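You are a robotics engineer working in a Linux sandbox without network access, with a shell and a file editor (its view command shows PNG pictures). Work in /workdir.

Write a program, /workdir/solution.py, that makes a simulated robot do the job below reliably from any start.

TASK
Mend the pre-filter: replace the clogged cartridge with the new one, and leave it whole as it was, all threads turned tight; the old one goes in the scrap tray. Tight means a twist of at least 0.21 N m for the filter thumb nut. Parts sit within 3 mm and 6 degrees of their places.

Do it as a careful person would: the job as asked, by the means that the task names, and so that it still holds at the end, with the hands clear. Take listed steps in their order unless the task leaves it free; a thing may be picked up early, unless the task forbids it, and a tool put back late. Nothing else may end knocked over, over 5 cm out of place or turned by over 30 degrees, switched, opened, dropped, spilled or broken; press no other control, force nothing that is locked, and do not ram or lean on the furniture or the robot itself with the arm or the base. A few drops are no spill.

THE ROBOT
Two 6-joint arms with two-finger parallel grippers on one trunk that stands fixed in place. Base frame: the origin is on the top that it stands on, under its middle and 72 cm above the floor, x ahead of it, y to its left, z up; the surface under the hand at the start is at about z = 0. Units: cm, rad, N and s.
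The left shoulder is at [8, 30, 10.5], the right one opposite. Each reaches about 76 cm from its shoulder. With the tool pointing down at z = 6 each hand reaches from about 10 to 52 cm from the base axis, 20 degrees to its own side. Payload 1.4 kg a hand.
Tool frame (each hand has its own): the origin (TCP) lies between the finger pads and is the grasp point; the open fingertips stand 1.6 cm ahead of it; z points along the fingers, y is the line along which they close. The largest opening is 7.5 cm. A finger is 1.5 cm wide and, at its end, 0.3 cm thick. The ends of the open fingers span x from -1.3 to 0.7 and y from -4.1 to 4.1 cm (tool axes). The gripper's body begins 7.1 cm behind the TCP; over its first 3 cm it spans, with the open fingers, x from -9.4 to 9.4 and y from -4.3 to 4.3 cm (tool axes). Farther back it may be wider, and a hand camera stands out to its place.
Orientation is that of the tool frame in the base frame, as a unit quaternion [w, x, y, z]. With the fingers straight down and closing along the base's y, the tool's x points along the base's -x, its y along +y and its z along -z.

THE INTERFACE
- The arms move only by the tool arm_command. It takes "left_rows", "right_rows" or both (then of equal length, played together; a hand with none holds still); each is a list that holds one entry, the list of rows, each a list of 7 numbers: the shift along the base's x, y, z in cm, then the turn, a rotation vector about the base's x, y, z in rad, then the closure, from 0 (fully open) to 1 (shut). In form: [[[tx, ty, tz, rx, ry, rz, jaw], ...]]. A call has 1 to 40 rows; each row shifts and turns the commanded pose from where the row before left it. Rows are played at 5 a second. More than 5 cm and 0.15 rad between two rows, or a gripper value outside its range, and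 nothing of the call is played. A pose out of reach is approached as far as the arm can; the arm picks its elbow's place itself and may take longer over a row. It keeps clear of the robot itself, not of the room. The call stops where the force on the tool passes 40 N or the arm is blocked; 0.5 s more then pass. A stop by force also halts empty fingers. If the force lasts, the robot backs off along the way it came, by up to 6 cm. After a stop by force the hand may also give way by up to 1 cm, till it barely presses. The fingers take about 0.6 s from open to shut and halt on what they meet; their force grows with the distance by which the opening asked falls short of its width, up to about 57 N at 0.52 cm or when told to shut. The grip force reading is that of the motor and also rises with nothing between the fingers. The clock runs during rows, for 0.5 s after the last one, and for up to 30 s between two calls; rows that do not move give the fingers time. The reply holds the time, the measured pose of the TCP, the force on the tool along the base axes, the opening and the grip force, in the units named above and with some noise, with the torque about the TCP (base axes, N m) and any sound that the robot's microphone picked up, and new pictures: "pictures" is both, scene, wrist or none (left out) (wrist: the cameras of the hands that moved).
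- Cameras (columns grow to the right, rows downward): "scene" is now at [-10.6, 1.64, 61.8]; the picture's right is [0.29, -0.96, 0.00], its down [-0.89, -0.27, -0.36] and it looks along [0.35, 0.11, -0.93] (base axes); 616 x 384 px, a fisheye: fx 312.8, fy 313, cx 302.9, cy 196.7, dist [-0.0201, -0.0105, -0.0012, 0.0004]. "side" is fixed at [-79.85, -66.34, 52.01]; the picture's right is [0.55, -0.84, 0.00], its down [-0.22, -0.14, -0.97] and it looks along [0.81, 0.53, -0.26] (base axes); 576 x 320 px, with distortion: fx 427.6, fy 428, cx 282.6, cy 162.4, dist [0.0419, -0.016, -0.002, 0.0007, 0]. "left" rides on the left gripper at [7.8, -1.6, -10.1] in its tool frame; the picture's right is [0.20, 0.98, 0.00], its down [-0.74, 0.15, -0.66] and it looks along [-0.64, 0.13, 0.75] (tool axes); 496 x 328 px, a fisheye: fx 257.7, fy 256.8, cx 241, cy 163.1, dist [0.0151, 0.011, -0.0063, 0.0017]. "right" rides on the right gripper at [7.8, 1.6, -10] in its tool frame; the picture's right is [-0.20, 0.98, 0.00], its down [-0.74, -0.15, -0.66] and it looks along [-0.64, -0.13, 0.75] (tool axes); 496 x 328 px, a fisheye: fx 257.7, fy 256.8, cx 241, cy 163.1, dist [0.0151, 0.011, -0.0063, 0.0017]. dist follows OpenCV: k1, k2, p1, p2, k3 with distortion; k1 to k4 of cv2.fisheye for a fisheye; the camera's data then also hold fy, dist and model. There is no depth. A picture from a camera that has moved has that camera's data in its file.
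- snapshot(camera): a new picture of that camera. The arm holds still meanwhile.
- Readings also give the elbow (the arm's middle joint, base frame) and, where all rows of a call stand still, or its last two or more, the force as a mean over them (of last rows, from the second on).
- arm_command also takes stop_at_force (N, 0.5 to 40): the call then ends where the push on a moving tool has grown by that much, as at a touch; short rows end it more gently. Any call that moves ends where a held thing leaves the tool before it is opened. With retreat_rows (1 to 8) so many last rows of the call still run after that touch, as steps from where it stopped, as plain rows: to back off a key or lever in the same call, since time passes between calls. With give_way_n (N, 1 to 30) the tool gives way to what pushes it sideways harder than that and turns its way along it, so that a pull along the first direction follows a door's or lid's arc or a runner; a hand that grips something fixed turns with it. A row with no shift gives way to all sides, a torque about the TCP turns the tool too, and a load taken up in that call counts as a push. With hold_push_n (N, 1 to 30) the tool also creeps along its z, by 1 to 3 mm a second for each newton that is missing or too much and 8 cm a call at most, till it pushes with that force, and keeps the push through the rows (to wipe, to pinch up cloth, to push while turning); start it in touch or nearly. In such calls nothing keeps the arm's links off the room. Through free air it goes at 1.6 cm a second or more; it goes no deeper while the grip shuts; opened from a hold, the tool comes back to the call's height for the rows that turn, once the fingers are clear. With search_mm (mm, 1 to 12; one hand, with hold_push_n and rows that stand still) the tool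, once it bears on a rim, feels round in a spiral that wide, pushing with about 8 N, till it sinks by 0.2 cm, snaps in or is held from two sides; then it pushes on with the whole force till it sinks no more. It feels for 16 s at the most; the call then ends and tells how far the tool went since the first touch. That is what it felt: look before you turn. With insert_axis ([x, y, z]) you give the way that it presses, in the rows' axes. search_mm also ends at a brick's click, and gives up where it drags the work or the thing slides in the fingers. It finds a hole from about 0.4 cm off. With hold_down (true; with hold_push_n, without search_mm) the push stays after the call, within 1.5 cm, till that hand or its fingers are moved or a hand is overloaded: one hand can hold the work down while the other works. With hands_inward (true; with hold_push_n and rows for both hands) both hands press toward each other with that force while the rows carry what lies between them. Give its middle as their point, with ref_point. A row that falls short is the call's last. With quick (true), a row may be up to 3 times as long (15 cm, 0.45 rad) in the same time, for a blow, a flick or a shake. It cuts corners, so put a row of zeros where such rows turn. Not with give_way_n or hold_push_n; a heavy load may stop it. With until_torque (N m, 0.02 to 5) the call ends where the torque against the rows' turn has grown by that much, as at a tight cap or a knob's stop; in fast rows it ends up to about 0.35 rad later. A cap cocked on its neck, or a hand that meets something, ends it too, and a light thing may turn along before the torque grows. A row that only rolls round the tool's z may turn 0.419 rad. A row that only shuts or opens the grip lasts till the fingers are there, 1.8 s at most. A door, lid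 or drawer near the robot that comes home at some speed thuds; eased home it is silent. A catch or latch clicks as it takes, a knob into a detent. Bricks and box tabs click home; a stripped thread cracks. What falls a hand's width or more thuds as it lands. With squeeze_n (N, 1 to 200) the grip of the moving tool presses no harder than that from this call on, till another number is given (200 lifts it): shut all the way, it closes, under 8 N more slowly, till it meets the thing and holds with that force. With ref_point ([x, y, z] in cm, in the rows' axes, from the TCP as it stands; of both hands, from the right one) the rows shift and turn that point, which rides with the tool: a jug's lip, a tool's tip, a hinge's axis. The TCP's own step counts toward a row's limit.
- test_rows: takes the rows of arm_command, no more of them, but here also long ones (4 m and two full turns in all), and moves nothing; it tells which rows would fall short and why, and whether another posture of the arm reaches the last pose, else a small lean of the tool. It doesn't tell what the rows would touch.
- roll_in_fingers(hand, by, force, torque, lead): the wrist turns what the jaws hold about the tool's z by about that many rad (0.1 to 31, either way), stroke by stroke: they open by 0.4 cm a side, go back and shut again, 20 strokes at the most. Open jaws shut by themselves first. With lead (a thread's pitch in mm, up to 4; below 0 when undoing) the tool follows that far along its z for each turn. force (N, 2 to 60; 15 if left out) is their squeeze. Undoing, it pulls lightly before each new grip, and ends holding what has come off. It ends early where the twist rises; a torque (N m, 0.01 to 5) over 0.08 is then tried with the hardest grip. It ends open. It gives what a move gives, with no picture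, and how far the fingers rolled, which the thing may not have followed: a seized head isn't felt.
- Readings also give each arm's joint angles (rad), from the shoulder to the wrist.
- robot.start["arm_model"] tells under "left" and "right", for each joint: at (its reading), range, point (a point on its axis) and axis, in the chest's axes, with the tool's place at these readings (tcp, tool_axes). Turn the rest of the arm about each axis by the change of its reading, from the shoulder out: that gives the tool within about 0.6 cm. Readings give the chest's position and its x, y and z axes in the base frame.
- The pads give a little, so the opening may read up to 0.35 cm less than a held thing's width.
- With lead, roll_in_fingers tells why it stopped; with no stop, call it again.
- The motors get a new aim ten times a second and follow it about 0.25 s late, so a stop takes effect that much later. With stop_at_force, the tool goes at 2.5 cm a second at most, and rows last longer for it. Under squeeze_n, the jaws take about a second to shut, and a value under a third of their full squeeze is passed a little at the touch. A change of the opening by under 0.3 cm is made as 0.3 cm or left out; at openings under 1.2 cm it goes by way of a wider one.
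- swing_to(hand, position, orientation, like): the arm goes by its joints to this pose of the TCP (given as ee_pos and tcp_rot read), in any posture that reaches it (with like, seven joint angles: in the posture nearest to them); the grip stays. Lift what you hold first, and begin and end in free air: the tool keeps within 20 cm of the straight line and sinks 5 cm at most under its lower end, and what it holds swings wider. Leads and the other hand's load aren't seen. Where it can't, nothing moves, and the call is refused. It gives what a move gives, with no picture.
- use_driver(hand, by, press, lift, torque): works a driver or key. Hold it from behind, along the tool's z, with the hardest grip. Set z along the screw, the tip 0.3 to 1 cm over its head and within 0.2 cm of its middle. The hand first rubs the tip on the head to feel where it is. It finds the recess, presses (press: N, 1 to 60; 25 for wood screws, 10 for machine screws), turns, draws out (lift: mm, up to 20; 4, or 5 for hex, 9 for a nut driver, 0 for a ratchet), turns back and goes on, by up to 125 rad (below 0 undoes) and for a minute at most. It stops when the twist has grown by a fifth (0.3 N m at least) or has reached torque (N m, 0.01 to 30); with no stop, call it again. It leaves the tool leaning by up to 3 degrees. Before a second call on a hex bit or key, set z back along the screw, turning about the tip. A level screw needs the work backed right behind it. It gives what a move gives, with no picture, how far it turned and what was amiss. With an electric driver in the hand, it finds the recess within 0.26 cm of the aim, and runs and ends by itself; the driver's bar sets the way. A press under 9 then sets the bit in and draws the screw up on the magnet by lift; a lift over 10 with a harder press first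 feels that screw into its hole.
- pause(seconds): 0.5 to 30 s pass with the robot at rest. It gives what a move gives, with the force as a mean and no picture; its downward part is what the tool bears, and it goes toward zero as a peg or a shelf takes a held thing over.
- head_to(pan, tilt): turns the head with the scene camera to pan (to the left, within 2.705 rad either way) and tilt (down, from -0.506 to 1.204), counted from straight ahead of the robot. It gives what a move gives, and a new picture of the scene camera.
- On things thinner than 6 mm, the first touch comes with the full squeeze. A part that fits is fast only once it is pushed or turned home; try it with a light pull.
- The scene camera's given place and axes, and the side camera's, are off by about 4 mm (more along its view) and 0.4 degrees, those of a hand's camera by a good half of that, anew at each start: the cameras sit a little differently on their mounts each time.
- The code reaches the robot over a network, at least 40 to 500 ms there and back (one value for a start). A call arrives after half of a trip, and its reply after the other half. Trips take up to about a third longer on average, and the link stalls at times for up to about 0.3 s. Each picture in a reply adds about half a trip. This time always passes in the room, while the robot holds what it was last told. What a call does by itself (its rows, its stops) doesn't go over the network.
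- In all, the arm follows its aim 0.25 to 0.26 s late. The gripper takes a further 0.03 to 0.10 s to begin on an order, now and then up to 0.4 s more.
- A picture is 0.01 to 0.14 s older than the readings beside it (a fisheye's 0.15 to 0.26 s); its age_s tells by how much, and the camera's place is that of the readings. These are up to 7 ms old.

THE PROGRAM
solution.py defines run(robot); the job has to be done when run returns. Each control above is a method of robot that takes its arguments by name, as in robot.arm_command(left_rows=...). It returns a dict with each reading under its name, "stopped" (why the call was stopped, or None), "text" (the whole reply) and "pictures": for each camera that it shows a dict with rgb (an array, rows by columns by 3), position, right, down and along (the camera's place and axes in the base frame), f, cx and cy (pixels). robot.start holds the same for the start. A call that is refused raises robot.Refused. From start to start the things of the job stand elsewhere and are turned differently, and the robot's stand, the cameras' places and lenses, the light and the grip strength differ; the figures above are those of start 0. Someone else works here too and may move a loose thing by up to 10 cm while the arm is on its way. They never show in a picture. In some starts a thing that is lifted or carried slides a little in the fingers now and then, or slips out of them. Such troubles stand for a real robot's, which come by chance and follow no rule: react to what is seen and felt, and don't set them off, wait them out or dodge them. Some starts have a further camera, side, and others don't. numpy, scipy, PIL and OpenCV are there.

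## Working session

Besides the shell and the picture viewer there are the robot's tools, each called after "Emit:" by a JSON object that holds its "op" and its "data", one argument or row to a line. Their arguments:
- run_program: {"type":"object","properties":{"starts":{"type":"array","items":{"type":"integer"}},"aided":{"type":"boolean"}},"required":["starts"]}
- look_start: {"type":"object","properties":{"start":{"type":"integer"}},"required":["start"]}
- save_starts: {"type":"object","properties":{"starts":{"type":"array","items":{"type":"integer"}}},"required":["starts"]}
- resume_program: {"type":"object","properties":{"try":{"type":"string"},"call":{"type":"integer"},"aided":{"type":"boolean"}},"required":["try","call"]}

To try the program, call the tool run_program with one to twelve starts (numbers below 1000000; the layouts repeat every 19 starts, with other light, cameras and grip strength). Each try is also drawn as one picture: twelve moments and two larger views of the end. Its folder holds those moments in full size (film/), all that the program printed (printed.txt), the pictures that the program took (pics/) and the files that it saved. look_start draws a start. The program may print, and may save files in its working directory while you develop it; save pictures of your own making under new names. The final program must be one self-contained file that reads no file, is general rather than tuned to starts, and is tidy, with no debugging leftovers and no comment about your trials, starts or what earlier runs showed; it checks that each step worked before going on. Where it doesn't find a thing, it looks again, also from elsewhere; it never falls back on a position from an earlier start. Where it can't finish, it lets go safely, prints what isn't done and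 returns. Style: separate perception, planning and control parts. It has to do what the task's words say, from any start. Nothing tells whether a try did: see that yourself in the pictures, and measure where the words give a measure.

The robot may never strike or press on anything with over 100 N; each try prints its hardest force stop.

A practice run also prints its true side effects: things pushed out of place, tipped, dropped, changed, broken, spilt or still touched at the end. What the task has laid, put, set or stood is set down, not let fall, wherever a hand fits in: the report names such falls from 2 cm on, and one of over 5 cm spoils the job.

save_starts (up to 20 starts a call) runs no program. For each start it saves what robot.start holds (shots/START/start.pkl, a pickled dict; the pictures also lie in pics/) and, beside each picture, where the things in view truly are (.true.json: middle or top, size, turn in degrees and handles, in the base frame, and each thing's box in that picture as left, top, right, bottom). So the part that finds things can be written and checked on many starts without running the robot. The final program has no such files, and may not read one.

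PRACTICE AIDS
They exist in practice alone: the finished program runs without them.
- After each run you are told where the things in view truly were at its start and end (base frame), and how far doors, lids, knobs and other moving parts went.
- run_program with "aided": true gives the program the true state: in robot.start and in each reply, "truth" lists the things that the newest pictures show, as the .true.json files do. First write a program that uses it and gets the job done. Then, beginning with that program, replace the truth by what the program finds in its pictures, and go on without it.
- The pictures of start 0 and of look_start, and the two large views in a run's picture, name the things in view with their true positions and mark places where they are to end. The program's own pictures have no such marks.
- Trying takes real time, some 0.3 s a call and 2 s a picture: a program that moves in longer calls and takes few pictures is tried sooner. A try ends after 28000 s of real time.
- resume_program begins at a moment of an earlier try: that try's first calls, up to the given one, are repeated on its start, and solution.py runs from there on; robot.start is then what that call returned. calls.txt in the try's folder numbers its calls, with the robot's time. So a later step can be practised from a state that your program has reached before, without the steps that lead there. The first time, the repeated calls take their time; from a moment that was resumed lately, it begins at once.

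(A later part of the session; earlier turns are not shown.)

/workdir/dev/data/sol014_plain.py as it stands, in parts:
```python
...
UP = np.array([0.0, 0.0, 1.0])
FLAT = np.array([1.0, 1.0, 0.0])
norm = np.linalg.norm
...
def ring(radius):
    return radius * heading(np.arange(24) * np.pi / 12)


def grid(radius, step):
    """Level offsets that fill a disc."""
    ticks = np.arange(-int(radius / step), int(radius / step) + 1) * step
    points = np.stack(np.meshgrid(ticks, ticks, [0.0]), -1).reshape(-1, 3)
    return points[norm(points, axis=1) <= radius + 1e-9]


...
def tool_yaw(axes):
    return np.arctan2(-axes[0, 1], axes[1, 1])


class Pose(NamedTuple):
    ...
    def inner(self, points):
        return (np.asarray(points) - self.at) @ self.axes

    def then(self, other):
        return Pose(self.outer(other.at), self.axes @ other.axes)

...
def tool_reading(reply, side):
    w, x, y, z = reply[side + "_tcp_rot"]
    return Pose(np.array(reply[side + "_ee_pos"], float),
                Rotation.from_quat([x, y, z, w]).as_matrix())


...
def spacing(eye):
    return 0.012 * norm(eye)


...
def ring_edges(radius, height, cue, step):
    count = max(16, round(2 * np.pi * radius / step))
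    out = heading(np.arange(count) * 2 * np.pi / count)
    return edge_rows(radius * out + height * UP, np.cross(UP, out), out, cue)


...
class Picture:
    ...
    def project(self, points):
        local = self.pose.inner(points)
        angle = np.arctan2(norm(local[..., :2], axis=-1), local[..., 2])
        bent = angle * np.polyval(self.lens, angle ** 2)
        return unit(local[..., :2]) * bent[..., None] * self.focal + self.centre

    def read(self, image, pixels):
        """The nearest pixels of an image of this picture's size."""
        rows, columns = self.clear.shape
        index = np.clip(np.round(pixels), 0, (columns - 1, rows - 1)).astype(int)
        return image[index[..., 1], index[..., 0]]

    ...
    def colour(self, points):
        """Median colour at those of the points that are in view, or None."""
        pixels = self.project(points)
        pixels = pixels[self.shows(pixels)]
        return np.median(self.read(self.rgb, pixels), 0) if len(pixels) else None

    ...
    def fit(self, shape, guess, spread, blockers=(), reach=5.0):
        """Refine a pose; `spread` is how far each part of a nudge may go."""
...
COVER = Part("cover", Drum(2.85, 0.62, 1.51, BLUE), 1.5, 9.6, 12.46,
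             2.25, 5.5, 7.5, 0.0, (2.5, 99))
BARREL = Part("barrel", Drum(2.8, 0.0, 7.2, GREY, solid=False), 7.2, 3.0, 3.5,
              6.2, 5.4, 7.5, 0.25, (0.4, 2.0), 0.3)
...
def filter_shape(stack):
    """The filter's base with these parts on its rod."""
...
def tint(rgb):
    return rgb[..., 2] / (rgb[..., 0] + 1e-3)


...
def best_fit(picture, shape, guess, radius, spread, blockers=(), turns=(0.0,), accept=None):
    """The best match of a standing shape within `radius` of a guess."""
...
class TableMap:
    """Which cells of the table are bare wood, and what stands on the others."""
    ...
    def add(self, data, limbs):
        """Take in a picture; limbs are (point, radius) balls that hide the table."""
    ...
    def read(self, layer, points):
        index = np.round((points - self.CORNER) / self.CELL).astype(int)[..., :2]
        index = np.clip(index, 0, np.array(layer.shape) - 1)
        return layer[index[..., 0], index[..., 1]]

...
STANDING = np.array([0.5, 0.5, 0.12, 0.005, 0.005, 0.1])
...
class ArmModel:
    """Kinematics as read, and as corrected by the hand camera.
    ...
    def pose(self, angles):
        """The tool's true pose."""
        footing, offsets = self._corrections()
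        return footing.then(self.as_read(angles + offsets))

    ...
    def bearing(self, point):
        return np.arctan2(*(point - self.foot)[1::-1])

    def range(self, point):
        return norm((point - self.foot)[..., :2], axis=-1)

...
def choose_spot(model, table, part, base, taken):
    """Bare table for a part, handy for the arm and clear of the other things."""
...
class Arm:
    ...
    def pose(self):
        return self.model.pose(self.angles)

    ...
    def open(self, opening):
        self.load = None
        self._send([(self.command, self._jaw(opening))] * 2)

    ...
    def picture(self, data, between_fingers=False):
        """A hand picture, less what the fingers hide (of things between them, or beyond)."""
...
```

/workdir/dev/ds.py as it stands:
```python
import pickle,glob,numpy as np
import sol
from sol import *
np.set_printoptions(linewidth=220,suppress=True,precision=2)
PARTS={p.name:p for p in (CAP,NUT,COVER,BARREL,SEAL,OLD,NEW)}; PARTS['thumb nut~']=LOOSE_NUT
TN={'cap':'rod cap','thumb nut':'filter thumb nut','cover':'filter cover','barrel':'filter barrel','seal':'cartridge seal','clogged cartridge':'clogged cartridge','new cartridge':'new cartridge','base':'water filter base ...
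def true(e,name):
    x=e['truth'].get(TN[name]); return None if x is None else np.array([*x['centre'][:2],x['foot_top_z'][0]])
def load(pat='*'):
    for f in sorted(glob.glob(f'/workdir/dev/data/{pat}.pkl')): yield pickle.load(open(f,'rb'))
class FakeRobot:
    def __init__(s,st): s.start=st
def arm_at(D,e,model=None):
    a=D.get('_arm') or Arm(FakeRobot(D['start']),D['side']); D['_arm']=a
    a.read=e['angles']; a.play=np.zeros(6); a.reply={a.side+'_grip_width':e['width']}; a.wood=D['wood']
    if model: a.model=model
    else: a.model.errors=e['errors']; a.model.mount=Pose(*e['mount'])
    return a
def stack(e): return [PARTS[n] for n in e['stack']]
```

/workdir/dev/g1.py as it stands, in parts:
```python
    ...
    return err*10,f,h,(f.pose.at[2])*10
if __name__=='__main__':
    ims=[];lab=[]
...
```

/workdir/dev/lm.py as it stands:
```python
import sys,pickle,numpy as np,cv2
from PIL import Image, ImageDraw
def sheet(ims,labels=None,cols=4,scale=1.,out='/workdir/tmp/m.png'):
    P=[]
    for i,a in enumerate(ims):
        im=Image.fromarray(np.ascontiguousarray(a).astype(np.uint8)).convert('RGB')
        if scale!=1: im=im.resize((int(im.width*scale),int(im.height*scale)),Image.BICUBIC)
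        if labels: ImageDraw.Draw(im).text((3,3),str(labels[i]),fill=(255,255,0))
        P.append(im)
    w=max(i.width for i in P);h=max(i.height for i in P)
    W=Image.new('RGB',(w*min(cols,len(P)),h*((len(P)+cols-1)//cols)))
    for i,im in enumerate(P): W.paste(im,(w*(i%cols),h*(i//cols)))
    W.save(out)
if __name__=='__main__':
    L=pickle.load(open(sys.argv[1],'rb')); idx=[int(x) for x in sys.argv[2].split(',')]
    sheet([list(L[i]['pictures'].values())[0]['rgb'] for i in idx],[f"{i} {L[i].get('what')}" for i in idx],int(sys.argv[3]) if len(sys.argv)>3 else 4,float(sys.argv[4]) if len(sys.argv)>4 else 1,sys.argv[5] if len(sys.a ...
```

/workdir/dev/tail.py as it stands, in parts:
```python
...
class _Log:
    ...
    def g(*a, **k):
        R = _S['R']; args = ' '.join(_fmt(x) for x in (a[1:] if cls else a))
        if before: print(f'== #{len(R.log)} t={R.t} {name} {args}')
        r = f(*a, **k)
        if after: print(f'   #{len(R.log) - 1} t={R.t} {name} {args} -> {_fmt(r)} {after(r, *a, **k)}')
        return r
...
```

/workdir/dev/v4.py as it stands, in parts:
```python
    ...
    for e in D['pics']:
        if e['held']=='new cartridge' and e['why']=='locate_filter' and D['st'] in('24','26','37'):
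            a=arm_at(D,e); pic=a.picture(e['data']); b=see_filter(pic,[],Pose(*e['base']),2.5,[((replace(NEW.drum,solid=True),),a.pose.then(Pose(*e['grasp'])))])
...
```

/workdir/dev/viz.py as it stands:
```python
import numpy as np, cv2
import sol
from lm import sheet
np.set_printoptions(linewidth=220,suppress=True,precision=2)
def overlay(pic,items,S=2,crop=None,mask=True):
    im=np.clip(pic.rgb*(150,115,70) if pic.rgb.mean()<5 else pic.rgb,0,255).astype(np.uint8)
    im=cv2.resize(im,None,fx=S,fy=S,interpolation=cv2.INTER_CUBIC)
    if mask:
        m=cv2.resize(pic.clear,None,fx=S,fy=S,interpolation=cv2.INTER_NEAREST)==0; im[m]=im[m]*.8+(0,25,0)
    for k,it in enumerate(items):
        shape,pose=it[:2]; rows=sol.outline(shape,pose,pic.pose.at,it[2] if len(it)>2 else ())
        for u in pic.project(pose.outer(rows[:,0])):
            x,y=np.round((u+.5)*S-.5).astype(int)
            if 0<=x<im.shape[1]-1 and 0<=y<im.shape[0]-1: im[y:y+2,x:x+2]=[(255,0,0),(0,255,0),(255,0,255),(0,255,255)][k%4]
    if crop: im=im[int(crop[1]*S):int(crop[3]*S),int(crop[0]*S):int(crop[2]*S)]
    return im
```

View /workdir/tmp/m.png

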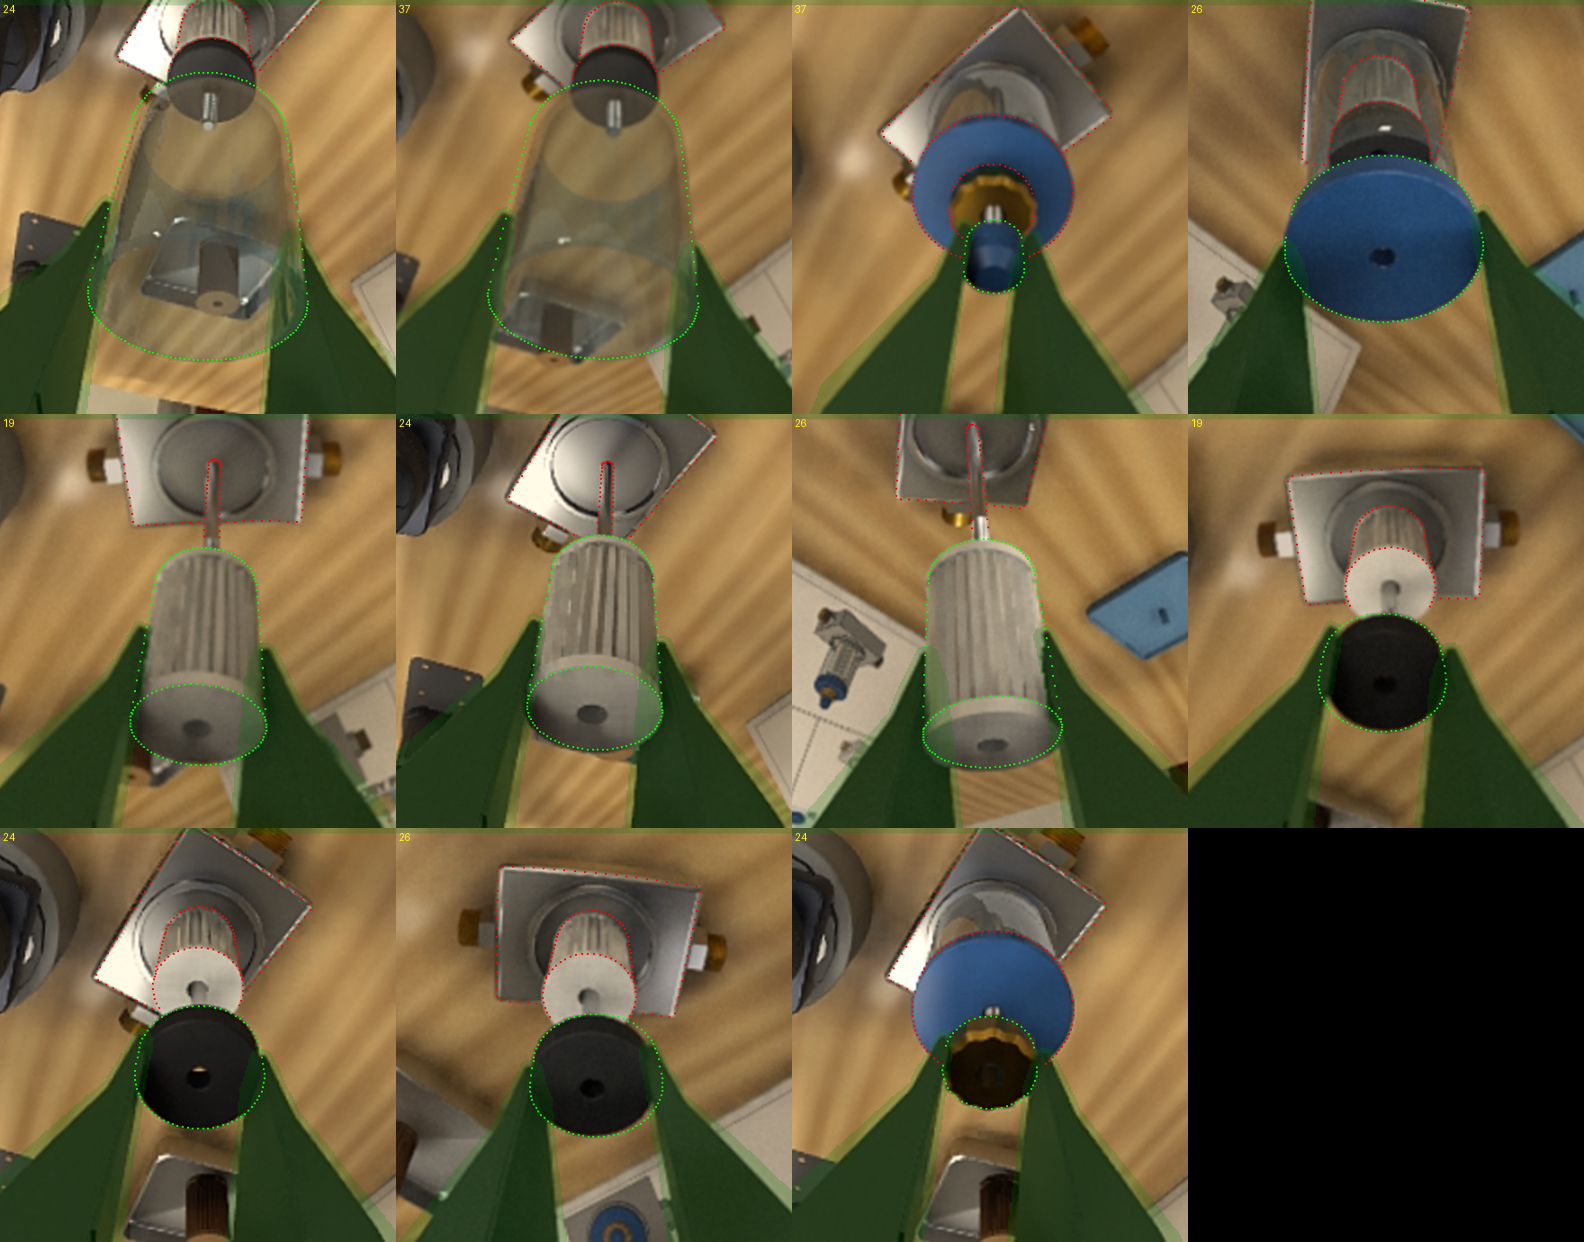

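```bash
cd /workdir/dev; cat > b1.py <<'E'
from ds import *
from viz import overlay; from lm import sheet
@dataclass(frozen=True)
class Rim:
    radius: float
    bore: float
    top: float
    cue: tuple
    def raised(self,h): return replace(self,top=self.top+h)
    def edges(self,eye):
        step=spacing(eye-self.top*UP)
        return np.concatenate([ring_edges(self.radius,self.top,self.cue,step),ring_edges(self.bore,self.top,self.cue,step)*np.array([1,1,-1,1])[:,None]])
    def hides(self,eye,points): return np.zeros(len(points),bool)
E=[];G=[];H=[]
for D in load('014_*'):
    n=0
    for e in D['pics']:
        if e['part']=='barrel' and n<1: n+=1; E.append((D,e))
        if e['why']=='locate_filter' and e['stack'][-1:]==['barrel'] and D['st']!='30': G.append((D,e))
        if e['held']=='barrel': H.append((D,e))
    D['pics']=None
if __name__=='__main__':
  for cue in ((-1,0,1),(-2,0,2),(-2,0,1),(-2.5,.5,1.5),(-3,2,1)):
   for r,b in ((2.8,2.5),(2.8,2.55)):
    sh=(Rim(r,b,7.2,cue),); o=[]
    for D,e in E:
        a=arm_at(D,e); pic=a.picture(e['data']); g=Pose(e['loose']['barrel'][0])
        f=best_fit(pic,sh,g,2.5,np.array([.5,.5,.6,.01,.01,0])); o.append(f'{(f.pose.at[2]-g.at[2])*10:5.1f} s{f.support:.2f}')
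    o.append('|')
    for D,e in G:
        a=arm_at(D,e); pic=a.picture(e['data']); bl=[((replace(PARTS[e['held']].drum,solid=True),),a.pose.then(Pose(*e['grasp'])))] if e['held'] else []
        F=pic.fit(filter_shape(stack(e)),Pose(*e['base']),STANDING,bl).pose; g=F.then(Pose(3.2*UP))
        f=best_fit(pic,sh,g,.4,np.array([.3,.3,.6,.01,.01,0]),bl); o.append(f"{D['st']}:{(F.inner(f.pose.at)[2]-true(e,'barrel')[2])*10:4.1f} s{f.support:.2f}")
    print(cue,b,*o)
  sh=(Rim(2.8,2.5,7.2,(-2,0,2)),); ims=[]
  for D,e in G+H[1::2]:
        a=arm_at(D,e); pic=a.picture(e['data']); g=a.pose.then(Pose(*e['grasp'])) if e['held']=='barrel' else Pose(true(e,'barrel')-true(e,'base')+e['base'][0])
        f=best_fit(pic,sh,g,.4,np.array([.3,.3,.6,.01,.01,0])); ims.append(overlay(pic,[(sh,f.pose)],1.5,(110,0,400,240)))
  sheet(ims,None,4,.85)
E
python b1.py
```

```text
(-1, 0, 1) 2.5  -4.9 s0.47  -0.7 s0.36  -1.2 s0.63  -2.1 s0.62  -2.2 s0.53 | 19:-1.8 s0.34 23:-1.2 s0.28 24: 0.1 s0.40 24: 3.4 s0.33 25:-2.3 s0.22 26:-0.5 s0.39 26: 6.7 s0.27 34:-1.0 s0.43 37:-2.3 s0.36 37:-2.0 s0.66
(-1, 0, 1) 2.55  -5.9 s0.45  -2.3 s0.36  -4.0 s0.65  -3.7 s0.62  -2.9 s0.49 | 19:-2.8 s0.32 23:-1.5 s0.27 24:-0.3 s0.38 24: 3.4 s0.34 25:-1.0 s0.20 26:-1.1 s0.36 26: 7.9 s0.28 34:-1.4 s0.40 37:-3.2 s0.34 37:-2.2 s0.62
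(-2, 0, 2) 2.5  -5.3 s0.78  -0.8 s0.71  -0.9 s0.82  -2.3 s0.81  -2.3 s0.79 | 19:-1.8 s0.48 23:-1.5 s0.43 24: 0.2 s0.52 24:14.2 s0.47 25:-0.7 s0.30 26:-0.3 s0.51 26: 7.4 s0.39 34:-1.2 s0.59 37:-2.3 s0.51 37:-2.3 s0.76
(-2, 0, 2) 2.55  -6.7 s0.76  -2.7 s0.72  -4.0 s0.84  -3.9 s0.82  -3.6 s0.74 | 19:-2.6 s0.47 23:-1.8 s0.41 24:-0.0 s0.51 24:13.7 s0.50 25:-0.2 s0.31 26:-0.7 s0.45 26: 6.6 s0.38 34:-1.6 s0.54 37:-3.2 s0.48 37:-2.2 s0.72
(-2, 0, 1) 2.5  -4.5 s0.77  -0.0 s0.73  -2.0 s0.82  -1.2 s0.81  -1.2 s0.77 | 19:-0.1 s0.51 23: 0.7 s0.42 24:-0.6 s0.54 24: 4.0 s0.34 25: 6.1 s0.31 26:-0.1 s0.51 26: 3.3 s0.26 34:-0.1 s0.50 37: 0.1 s0.51 37:-0.8 s0.47
(-2, 0, 1) 2.55  -4.7 s0.69  -0.2 s0.65  -2.1 s0.70  -1.5 s0.73  -1.4 s0.67 | 19:-0.6 s0.50 23: 0.7 s0.41 24:-0.9 s0.53 24: 3.6 s0.34 25: 6.2 s0.30 26:-0.2 s0.50 26: 3.5 s0.25 34:-0.1 s0.49 37:-0.0 s0.49 37:-1.3 s0.45
(-2.5, 0.5, 1.5) 2.5  -5.0 s0.83  -0.6 s0.77  -2.3 s0.87  -1.9 s0.88  -1.8 s0.85 | 19:-0.6 s0.50 23:-0.6 s0.49 24:-2.4 s0.57 24:14.4 s0.45 25:-2.3 s0.32 26:-0.3 s0.55 26: 8.4 s0.32 34:-0.6 s0.58 37:-0.9 s0.52 37:-2.6 s0.74
(-2.5, 0.5, 1.5) 2.55  -5.3 s0.75  -1.7 s0.73  -4.1 s0.84  -3.1 s0.82  -2.0 s0.74 | 19:-1.4 s0.50 23:-1.0 s0.47 24:-2.9 s0.56 24:13.8 s0.45 25: 7.9 s0.37 26:-0.5 s0.52 26: 6.8 s0.31 34:-0.9 s0.55 37:-1.3 s0.50 37:-2.4 s0.67
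(-3, 2, 1) 2.5  -5.2 s0.75  -0.8 s0.66  -1.2 s0.78  -2.3 s0.81  -2.3 s0.76 | 19:-1.3 s0.48 23:-1.2 s0.42 24:-0.0 s0.50 24:13.7 s0.45 25:-2.3 s0.32 26:-1.2 s0.50 26: 6.3 s0.36 34:-1.3 s0.57 37:-2.0 s0.49 37:-2.2 s0.74
(-3, 2, 1) 2.55  -6.5 s0.73  -2.5 s0.66  -4.1 s0.81  -3.7 s0.80  -3.5 s0.74 | 19:-2.3 s0.47 23:-1.5 s0.40 24:-0.2 s0.49 24:13.5 s0.47 25:-1.9 s0.29 26:-1.1 s0.45 26: 6.2 s0.38 34:-1.9 s0.52 37:-2.7 s0.48 37:-2.1 s0.69
```

View /workdir/tmp/m.png

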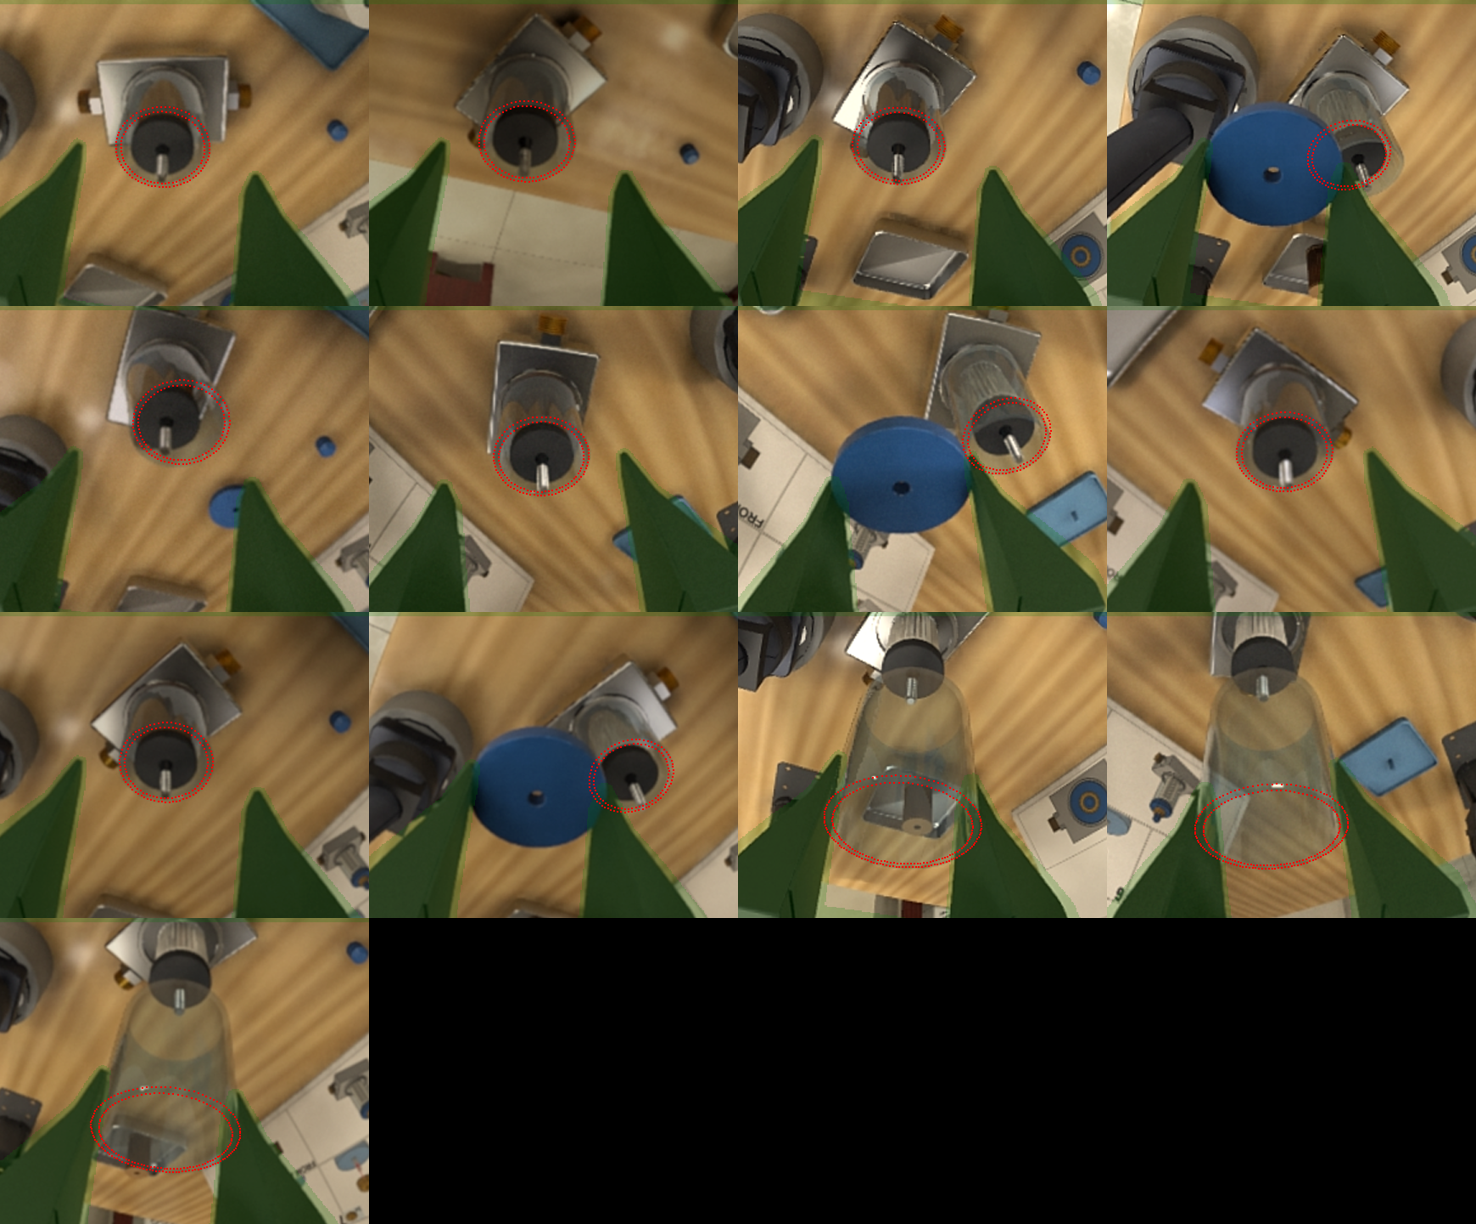

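```bash
cd /workdir/dev; cat > n1.py <<'E'
from ds import *
for st,a,b in ((37,444,478),(24,456,484)):
    L=pickle.load(open(f'../runs/014_start{st}/log.pkl','rb'))
    print([ (i,t['yaw'],t['centre']) for i,r in enumerate(L) for t in r.get('truth') or [] if t['name']=='water filter base' and 400<i<520][:5])
    print([ (i,t['yaw'],t['centre'],t['foot_top_z']) for i,r in enumerate(L) for t in r.get('truth') or [] if t['name']=='filter thumb nut' and (i<12 or 400<i<520)][:9])
    for i in range(a,b):
        r=L[i]
        if 'left_ee_pos' in r: print(i,r['call'][0][:5],r['time'],f"{np.degrees(tool_yaw(tool_reading(r,'left').axes)):.1f}",r['left_ee_pos'],r['left_grip_width'],r['left_grip_force'],r['left_ft_torque'],r['left_contact_force'],(r['stopped'] or '')[:20])
E
python n1.py
cat > r1.py <<'E'
from ds import *
for D in list(load('014_20'))+list(load('014_34')):
    e=D['pics'][-1]; a=arm_at(D,e); M=a.model; T=TableMap(); T.wood=D['tablewood']
    part=COVER if D['st']=='20' else BARREL
    s=choose_spot(M,T,part,e['base'][0],{PARTS[k]:Pose(*v) for k,v in e['loose'].items()})
    print(s,M.bearing(s),M.range(s),M.limits[0],M.rest)
E
python r1.py
```

```text
[(401, -106.0, [13.2, 10.5, 6.6]), (402, -106.0, [13.2, 10.5, 6.6]), (403, -106.0, [13.2, 10.5, 6.6]), (404, -106.0, [13.2, 10.5, 6.6]), (405, -106.0, [13.2, 10.5, 6.6])]
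[(0, -106.0, [13.2, 10.5, 11.7], [11.1, 12.3]), (1, -106.0, [13.2, 10.5, 11.7], [11.1, 12.3]), (2, -106.0, [13.2, 10.5, 11.7], [11.1, 12.3]), (3, -106.0, [13.2, 10.5, 11.7], [11.1, 12.3]), (4, -106.0, [13.2, 10.5, 11.7], [11.1, 12.3]), (5, -106.0, [13.2, 10.5, 11.7], [11.1, 12.3]), (6, -106.0, [13.2, 10.5, 11.7], [11.1, 12.3]), (7, -106.0, [13.2, 10.5, 11.7], [11.1, 12.3]), (8, -106.0, [13.2, 10.5, 11.7], [11.1, 12.3])]
444 arm_c 813.2 37.5 [12.67, 9.49, 13.76] 2.96 9.3 [0.01, -0.05, -0.07] [1.0, -3.1, 1.0] 
445 arm_c 816.5 -164.0 [12.23, 10.25, 13.74] 2.96 9.3 [-0.13, 0.0, 0.09] [1.9, -2.0, 1.9] 
446 arm_c 819.9 36.5 [12.42, 9.81, 13.68] 4.56 0.0 [-0.03, -0.03, 0.0] [-0.2, -2.5, 1.1] 
447 arm_c 822.3 37.6 [12.64, 9.49, 13.71] 2.78 9.1 [-0.02, -0.09, -0.01] [0.6, -3.1, 1.4] 
448 arm_c 825.3 -119.6 [12.08, 10.27, 13.47] 2.84 12.3 [0.09, 0.1, -0.06] [1.2, 0.8, 0.3] stopped in row 9 (le
449 swing 826.4 -117.9 [12.0, 10.18, 13.5] 2.81 10.5 [-0.03, -0.04, 0.18] [-0.5, 0.5, -0.6] 
450 arm_c 828.8 -43.6 [12.44, 9.69, 13.14] 4.6 0.1 [0.06, -0.02, -0.01] [0.8, -3.1, 1.3] 
451 arm_c 829.8 -43.9 [12.28, 9.63, 13.19] 4.6 0.1 [-0.02, 0.0, -0.05] [1.3, -1.1, -1.2] 
452 arm_c 830.9 -43.7 [12.23, 9.64, 13.19] 4.6 0.0 [-0.03, -0.01, -0.02] [1.6, -0.9, -0.6] 
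453 arm_c 831.9 -43.6 [12.19, 9.63, 13.19] 4.6 0.1 [-0.02, 0.02, 0.0] [0.9, -0.7, -0.9] 
454 arm_c 833.1 -45.7 [12.18, 9.68, 13.21] 4.6 0.0 [-0.06, 0.0, 0.06] [0.9, -0.1, -2.1] 
455 arm_c 834.4 -47.2 [12.18, 9.61, 13.3] 4.6 0.0 [-0.02, 0.0, 0.06] [0.0, 1.3, -1.2] 
456 arm_c 835.6 -49.0 [12.16, 9.66, 13.3] 4.6 0.0 [-0.05, 0.0, 0.04] [0.3, -0.1, -0.5] 
457 arm_c 836.8 -50.1 [12.13, 9.73, 13.28] 4.6 0.0 [-0.04, 0.02, 0.06] [0.1, 0.4, -0.7] 
458 arm_c 838.1 -51.6 [12.15, 9.72, 13.13] 4.6 0.1 [-0.03, 0.06, 0.0] [-0.7, 2.1, -1.8] 
459 arm_c 840.1 -51.9 [12.04, 9.66, 13.1] 2.89 37.5 [-0.11, 0.1, 0.05] [-0.3, 1.5, 0.0] 
460 arm_c 841.4 -52.0 [12.05, 9.66, 13.16] 2.89 37.3 [-0.06, 0.16, 0.17] [1.2, 0.1, -3.4] 
461 arm_c 842.6 -52.6 [12.05, 9.66, 13.17] 2.89 36.6 [0.02, 0.08, 0.31] [1.0, -0.9, -2.7] 
462 arm_c 843.8 -54.4 [12.05, 9.65, 13.17] 2.88 36.7 [0.04, 0.05, 0.27] [0.2, -0.5, -3.7] 
463 arm_c 845.1 -56.2 [12.06, 9.63, 13.16] 2.87 36.0 [0.07, 0.04, 0.21] [-0.9, -0.3, -4.9] 
464 arm_c 846.3 -57.6 [12.04, 9.65, 13.17] 2.86 35.7 [0.14, -0.06, 0.2] [-0.1, -0.9, -5.1] 
465 arm_c 847.5 -59.2 [12.05, 9.64, 13.17] 2.85 35.2 [0.11, -0.09, 0.19] [-0.8, 0.6, -5.9] 
466 arm_c 848.8 -60.9 [12.04, 9.61, 13.18] 2.83 34.1 [0.06, 0.0, 0.16] [-0.3, 0.3, -4.5] 
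467 arm_c 850.0 -62.6 [12.04, 9.57, 13.2] 2.82 33.2 [0.04, -0.01, 0.12] [0.7, 0.5, -5.0] 
468 arm_c 851.3 -64.6 [12.04, 9.53, 13.2] 2.79 32.0 [0.07, 0.01, 0.07] [0.1, -1.1, -1.7] 
469 arm_c 852.5 -65.7 [12.05, 9.53, 13.19] 2.77 31.1 [0.02, -0.05, 0.0] [-1.2, -1.6, -1.9] 
470 arm_c 854.3 -67.5 [12.02, 9.54, 13.18] 2.73 41.9 [0.07, -0.07, 0.0] [0.4, -0.8, -1.9] 
471 arm_c 855.5 -67.9 [12.01, 9.54, 13.19] 2.72 41.2 [-0.02, -0.05, 0.18] [0.0, -0.7, -1.1] 
472 arm_c 856.7 -68.8 [12.0, 9.54, 13.18] 2.71 41.0 [0.01, 0.06, 0.24] [1.2, -2.2, -0.5] 
473 arm_c 858.0 -70.0 [11.98, 9.53, 13.18] 2.69 40.1 [0.02, 0.14, 0.32] [2.3, -3.6, 2.2] 
474 arm_c 859.2 -71.4 [11.97, 9.53, 13.19] 2.69 40.2 [0.0, 0.12, 0.37] [2.3, -2.1, 1.8] 
475 arm_c 860.5 -72.7 [11.96, 9.54, 13.19] 2.69 40.1 [0.0, 0.09, 0.34] [1.1, -2.7, 2.7] 
476 arm_c 861.5 -72.4 [12.09, 9.47, 13.15] 2.69 39.9 [-0.03, -0.04, 0.02] [-1.2, 0.2, -0.3] 
477 arm_c 863.0 -72.4 [12.1, 9.41, 13.13] 4.6 0.0 [0.01, -0.03, 0.0] [0.0, 1.3, -0.6] 
[(401, -101.0, [11.4, 2.6, 6.6]), (402, -101.0, [11.4, 2.6, 6.6]), (403, -101.0, [11.4, 2.6, 6.6]), (404, -101.0, [11.4, 2.6, 6.6]), (405, -101.0, [11.4, 2.6, 6.6])]
[(0, -101.0, [11.4, 2.6, 11.7], [11.1, 12.3]), (1, -101.0, [11.4, 2.6, 11.7], [11.1, 12.3]), (2, -101.0, [11.4, 2.6, 11.7], [11.1, 12.3]), (3, -101.0, [11.4, 2.6, 11.7], [11.1, 12.3]), (4, -101.0, [11.4, 2.6, 11.7], [11.1, 12.3]), (5, -101.0, [11.4, 2.6, 11.7], [11.1, 12.3]), (6, -101.0, [11.4, 2.6, 11.7], [11.1, 12.3]), (7, -101.0, [11.4, 2.6, 11.7], [11.1, 12.3]), (8, -101.0, [11.4, 2.6, 11.7], [11.1, 12.3])]
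456 arm_c 825.6 23.4 [11.44, 2.62, 13.22] 2.94 15.0 [-0.05, -0.03, -0.06] [1.0, -1.5, 0.8] 
457 arm_c 830.4 -177.7 [11.01, 2.73, 12.98] 2.76 11.1 [0.14, 0.04, 0.17] [-0.9, -2.9, 4.0] 
458 arm_c 834.0 22.7 [11.3, 2.49, 13.24] 4.58 0.0 [0.05, -0.03, -0.05] [0.2, -4.5, 1.8] 
459 arm_c 836.0 23.4 [11.33, 2.56, 13.25] 2.94 9.3 [0.14, 0.02, -0.06] [0.7, -2.9, 2.0] 
460 arm_c 837.9 -19.9 [11.49, 2.51, 13.22] 2.9 14.0 [-0.07, 0.05, -0.1] [1.7, -1.0, 2.9] stopped in row 4 (le
461 swing 838.9 -18.4 [11.44, 2.49, 13.2] 2.87 11.3 [-0.03, -0.01, 0.19] [-0.4, -0.7, 0.0] 
462 arm_c 840.9 -57.5 [10.92, 2.69, 13.71] 4.58 0.0 [-0.05, -0.01, 0.03] [-0.8, 4.7, -2.0] 
463 arm_c 842.0 -57.6 [11.1, 2.68, 13.66] 4.58 0.1 [0.05, -0.02, 0.04] [0.0, -3.4, 2.2] 
464 arm_c 843.0 -57.6 [11.05, 2.68, 13.52] 4.58 0.1 [0.07, -0.04, 0.05] [0.4, -3.2, 2.1] 
465 arm_c 844.1 -57.6 [11.09, 2.7, 13.28] 4.58 0.0 [0.02, 0.02, 0.04] [-0.6, -2.3, 0.9] 
466 arm_c 845.3 -58.8 [11.21, 2.42, 13.6] 4.58 0.0 [0.02, 0.06, 0.03] [-0.6, 2.6, -2.2] 
467 arm_c 846.5 -60.8 [10.99, 2.53, 13.45] 4.58 0.1 [-0.03, 0.03, 0.03] [0.7, 0.1, 2.1] 
468 arm_c 847.7 -62.0 [11.09, 2.62, 13.26] 4.58 0.1 [0.0, -0.03, 0.01] [0.9, 0.2, 0.6] 
469 arm_c 848.9 -63.5 [10.85, 2.58, 13.28] 4.58 0.1 [0.0, 0.0, 0.01] [1.9, -3.4, 1.7] 
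470 arm_c 850.1 -64.6 [11.1, 2.65, 13.28] 4.58 0.0 [0.04, -0.03, 0.05] [-0.3, -3.3, 0.7] 
471 arm_c 851.9 -64.7 [11.19, 2.74, 13.26] 2.83 36.9 [0.06, -0.09, 0.07] [0.3, -3.5, 0.7] 
472 arm_c 853.1 -65.3 [11.02, 2.67, 13.29] 2.83 37.0 [0.04, 0.09, 0.21] [0.2, 2.6, -7.0] 
473 arm_c 854.4 -66.3 [11.03, 2.65, 13.29] 2.83 36.8 [0.03, 0.11, 0.31] [1.6, 3.2, -6.2] 
474 arm_c 855.6 -68.0 [11.05, 2.62, 13.29] 2.83 37.1 [0.07, 0.18, 0.25] [1.2, 3.0, -8.5] 
475 arm_c 856.8 -69.4 [11.07, 2.61, 13.3] 2.83 36.7 [0.11, 0.16, 0.29] [2.0, 3.3, -7.0] 
476 arm_c 858.0 -70.6 [11.05, 2.67, 13.29] 2.83 36.7 [-0.04, 0.12, 0.29] [1.3, 5.2, -7.7] 
477 arm_c 859.2 -71.8 [11.05, 2.67, 13.28] 2.83 36.7 [-0.15, 0.01, 0.29] [0.6, 5.1, -5.3] 
478 arm_c 860.4 -73.3 [11.07, 2.59, 13.26] 2.83 37.0 [0.05, 0.04, 0.28] [2.7, -2.8, 1.5] 
479 arm_c 861.6 -74.7 [11.07, 2.59, 13.26] 2.83 37.2 [0.0, 0.02, 0.34] [2.5, -2.7, 1.9] 
480 arm_c 862.8 -76.1 [11.07, 2.6, 13.25] 2.83 37.1 [-0.02, 0.08, 0.36] [2.4, -3.8, 2.2] 
481 arm_c 863.8 -76.1 [11.11, 2.63, 13.24] 2.83 37.0 [-0.07, 0.14, 0.04] [1.1, 1.3, 0.1] 
482 arm_c 865.2 -76.1 [11.11, 2.64, 13.24] 4.65 0.0 [0.0, 0.0, -0.03] [0.5, 2.3, -1.8] 
[  2.15 -55.7    0.  ] -1.7199999999999998 26.0 [-2.58  3.02] [0.01 0.07 1.75 1.33 1.56 0.01]
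[ -0.09 -49.05   0.  ] -1.88 19.999999999999996 [-2.58  3.02] [ 0.01  0.07  1.74  1.33  1.56 -0.  ]
```

```bash
cd /workdir/dev; cat > n2.py <<'E'
from ds import *
for D in list(load('014_24'))+list(load('014_37')):
    print(D['st'],ArmModel(D['start'],'left').hinges[0],ArmModel(D['start'],'right').hinges[0])
    for e in D['pics']:
        if e['why']=='locate_filter' and e['i']>380 or e['i']<45 and e['why']=='locate_filter':
            t=e['truth']; print(e['i'],t['water filter base']['yaw'],t['water filter base']['centre'],t['filter thumb nut']['yaw'],t['filter thumb nut']['foot_top_z'],t['filter cover']['yaw'],t['filter cover']['foot_top_z'],t['filter barrel']['foot_top_z'],t['rod cap']['foot_top_z'])
# in-hand truth: part relative to the tool at each picture while held
for D in load('014_*'):
    out=[]
    for e in D['pics']:
        if e['held'] and TN[e['held']] in e['fresh'] and e['why']!='locate_scrap_tray':
            a=arm_at(D,e); x=e['truth'][TN[e['held']]]; c=np.array(x['centre'])-true(e,'base')+e['base'][0]
            out.append(f"{e['held'][:5]} {a.pose.inner(c)[[0,2]]} t{x['tilt']}")
    print(D['st'],*out)
E
python n2.py; sed -n 1,200p ../runs/014_start24/calls.txt | head -3; ls ../runs/014_start24
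```

```text
24 [ 0.  0. -1.] [0. 0. 1.]
44 -101.0 [11.4, 2.6, 6.6] -101.0 [11.1, 12.3] -101.0 [9.6, 11.1] [3.0, 10.2] [12.4, 14.1]
383 -101.0 [11.4, 2.6, 6.6] 123.0 [14.9, 16.3] -102.0 [9.6, 11.1] [3.0, 10.2] [0.0, 1.7]
419 -101.0 [11.4, 2.6, 6.6] 123.0 [11.7, 12.9] -102.0 [9.6, 11.1] [3.0, 10.2] [0.0, 1.7]
513 -103.0 [11.4, 2.5, 6.6] 91.0 [11.1, 12.3] -150.0 [9.6, 11.1] [3.0, 10.2] [14.8, 16.6]
553 -103.0 [11.4, 2.5, 6.6] 91.0 [11.1, 12.3] -150.0 [9.6, 11.1] [3.0, 10.2] [12.4, 14.1]
37 [ 0.  0. -1.] [0. 0. 1.]
44 -106.0 [13.2, 10.5, 6.6] -106.0 [11.1, 12.3] -106.0 [9.6, 11.1] [3.0, 10.2] [12.4, 14.1]
394 -106.0 [13.2, 10.5, 6.6] 149.0 [14.8, 16.2] -107.0 [9.6, 11.1] [3.0, 10.2] [0.0, 1.7]
409 -106.0 [13.2, 10.5, 6.6] 148.0 [11.7, 12.9] -107.0 [9.6, 11.1] [3.0, 10.2] [0.0, 1.7]
489 -107.0 [13.2, 10.5, 6.6] 123.0 [11.1, 12.3] -109.0 [9.6, 11.1] [3.0, 10.2] [15.1, 16.9]
509 -107.0 [13.2, 10.5, 6.6] 123.0 [11.1, 12.3] -109.0 [9.6, 11.1] [3.0, 10.2] [12.4, 14.1]
19 new c [0.34 1.66] t3 new c [0.08 1.59] t1 seal [-0.59  1.25] t2 seal [-0.5   1.13] t2
20
23 new c [0.42 1.86] t6 new c [-0.11  2.01] t1 seal [-0.4  1.3] t6 seal [0.04 1.25] t0
24 new c [0.42 1.73] t3 new c [0.31 1.68] t2 seal [-0.01  1.21] t6 seal [-0.01  1.1 ] t3 barre [0.68 2.02] t3 barre [0.33 1.93] t3 cover [-0.16  1.54] t5 cover [-0.09  1.48] t2 thumb [-0.25  1.45] t4 thumb [-0.23  1.65] t2 cap [-0.11  1.08] t3 cap [-0.36  1.01] t1
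25 new c [0.26 1.89] t8 new c [0.33 1.88] t1 seal [0.24 1.2 ] t5 seal [0.07 1.18] t0
26 new c [0.4  1.28] t8 new c [0.31 1.39] t1 seal [-0.06  1.28] t6 seal [-0.04  1.24] t1 barre [0.74 2.18] t1 barre [0.47 2.26] t1 cover [-0.07  1.5 ] t0 cover [0.06 1.52] t0
30
34
35
37 new c [0.45 2.04] t1 new c [-0.    2.03] t1 seal [-0.3   1.45] t1 seal [-0.    1.38] t0 barre [0.63 2.67] t5 barre [0.34 2.59] t3 cover [-0.21  1.61] t2 cover [-0.07  1.54] t2 thumb [-0.1   1.65] t2 thumb [-0.1   1.57] t2 cap [-0.06  1.  ] t1 cap [-0.02  0.87] t1
1 3.8 s swing_to
2 4.8 s swing_to
3 7.8 s arm_command
calls.txt
film
film.png
log.pkl
pics
printed.txt
solution.py
```

```bash
cd /workdir/dev; cat > s1.py <<'E'
from ds import *
import json
for i in range(19):
    s=pickle.load(open(f'../shots/{i}/start.pkl','rb')); d=s['pictures']['scene']
    T={t['name']:t for t in json.load(open(f'../shots/{i}/pics/000_scene.true.json'))['things'] if 'centre' in t}
    m=TableMap(); m.add(d,[]); p=m.picture; b=np.array(T['water filter base']['centre'])*FLAT
    c=p.colour(b+ring(2.3)+11.1*UP); o=f'{i} cover {c} g/b {c[1]/c[2]:.2f} tint {tint(c):.1f}'
    if 'blue cartridge tray' in T:
        t=np.array(T['blue cartridge tray']['centre'])*FLAT; px=p.read(p.rgb,p.project(t+grid(4.5,.5)+.6*UP)); px=px[tint(px)>2.4]
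        if len(px): c=np.median(px,0); o+=f' tray {c} g/b {c[1]/c[2]:.2f} tint {tint(c):.1f} n{len(px)} dist {norm(t-b):.0f}'
    print(o,d['position'])
E
python s1.py
```

```text
0 cover [0.33 0.67 1.44] g/b 0.47 tint 4.4 tray [0.46 0.78 1.4 ] g/b 0.55 tint 3.1 n151 dist 16 [-10.6    1.64  61.8 ]
1 cover [0.27 0.54 1.33] g/b 0.41 tint 4.8 tray [0.51 0.87 1.67] g/b 0.52 tint 3.3 n163 dist 22 [-10.89  -4.12  62.59]
2 cover [0.36 0.67 1.55] g/b 0.43 tint 4.3 tray [0.42 0.71 1.32] g/b 0.54 tint 3.2 n165 dist 21 [-10.3    0.92  61.91]
3 cover [0.35 0.67 1.51] g/b 0.45 tint 4.3 tray [0.42 0.7  1.26] g/b 0.56 tint 3.0 n160 dist 21 [-8.81 -1.38 63.17]
4 cover [0.59 0.77 1.27] g/b 0.60 tint 2.2 tray [0.47 0.71 1.17] g/b 0.61 tint 2.5 n128 dist 28 [-12.43   4.99  62.2 ]
5 cover [0.33 0.67 1.58] g/b 0.43 tint 4.8 tray [0.45 0.77 1.39] g/b 0.55 tint 3.1 n158 dist 22 [-10.44  -0.96  61.8 ]
6 cover [0.29 0.66 1.54] g/b 0.43 tint 5.2 tray [0.42 0.72 1.3 ] g/b 0.56 tint 3.1 n165 dist 19 [-10.29   1.06  61.93]
7 cover [0.35 0.7  1.6 ] g/b 0.44 tint 4.6 tray [0.54 0.91 1.63] g/b 0.56 tint 3.0 n156 dist 24 [-10.41   0.71  61.8 ]
8 cover [0.33 0.66 1.54] g/b 0.43 tint 4.6 tray [0.44 0.74 1.35] g/b 0.55 tint 3.1 n164 dist 17 [-10.41   0.73  61.8 ]
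9 cover [0.4  0.73 1.44] g/b 0.50 tint 3.6 tray [0.46 0.79 1.4 ] g/b 0.56 tint 3.0 n43 dist 26 [-8.69  4.13 65.04]
10 cover [0.32 0.64 1.54] g/b 0.41 tint 4.9 [-8.34  2.72 64.55]
11 cover [0.39 0.71 1.58] g/b 0.45 tint 4.1 tray [0.54 0.92 1.68] g/b 0.55 tint 3.1 n170 dist 18 [-10.05  -1.96  62.31]
12 cover [0.34 0.65 1.45] g/b 0.45 tint 4.2 tray [0.44 0.73 1.3 ] g/b 0.56 tint 3.0 n163 dist 19 [-10.55   1.44  61.8 ]
13 cover [0.48 0.73 1.23] g/b 0.59 tint 2.6 tray [0.45 0.77 1.41] g/b 0.55 tint 3.1 n147 dist 19 [-8.92  3.09 63.93]
14 cover [0.35 0.65 1.61] g/b 0.41 tint 4.6 tray [0.48 0.76 1.43] g/b 0.53 tint 3.0 n1 dist 30 [-8.43  1.85 64.04]
15 cover [0.31 0.59 1.37] g/b 0.43 tint 4.4 tray [0.44 0.73 1.32] g/b 0.55 tint 3.0 n156 dist 34 [-8.33  2.06 64.26]
16 cover [0.35 0.67 1.48] g/b 0.45 tint 4.2 tray [0.43 0.73 1.32] g/b 0.55 tint 3.1 n163 dist 23 [-8.97 -0.31 63.08]
17 cover [0.37 0.68 1.54] g/b 0.44 tint 4.2 tray [0.42 0.71 1.29] g/b 0.55 tint 3.0 n148 dist 27 [-9.99  0.86 61.69]
18 cover [0.32 0.68 1.59] g/b 0.43 tint 4.9 tray [0.42 0.71 1.29] g/b 0.55 tint 3.1 n141 dist 21 [-10.38   0.28  61.8 ]
```

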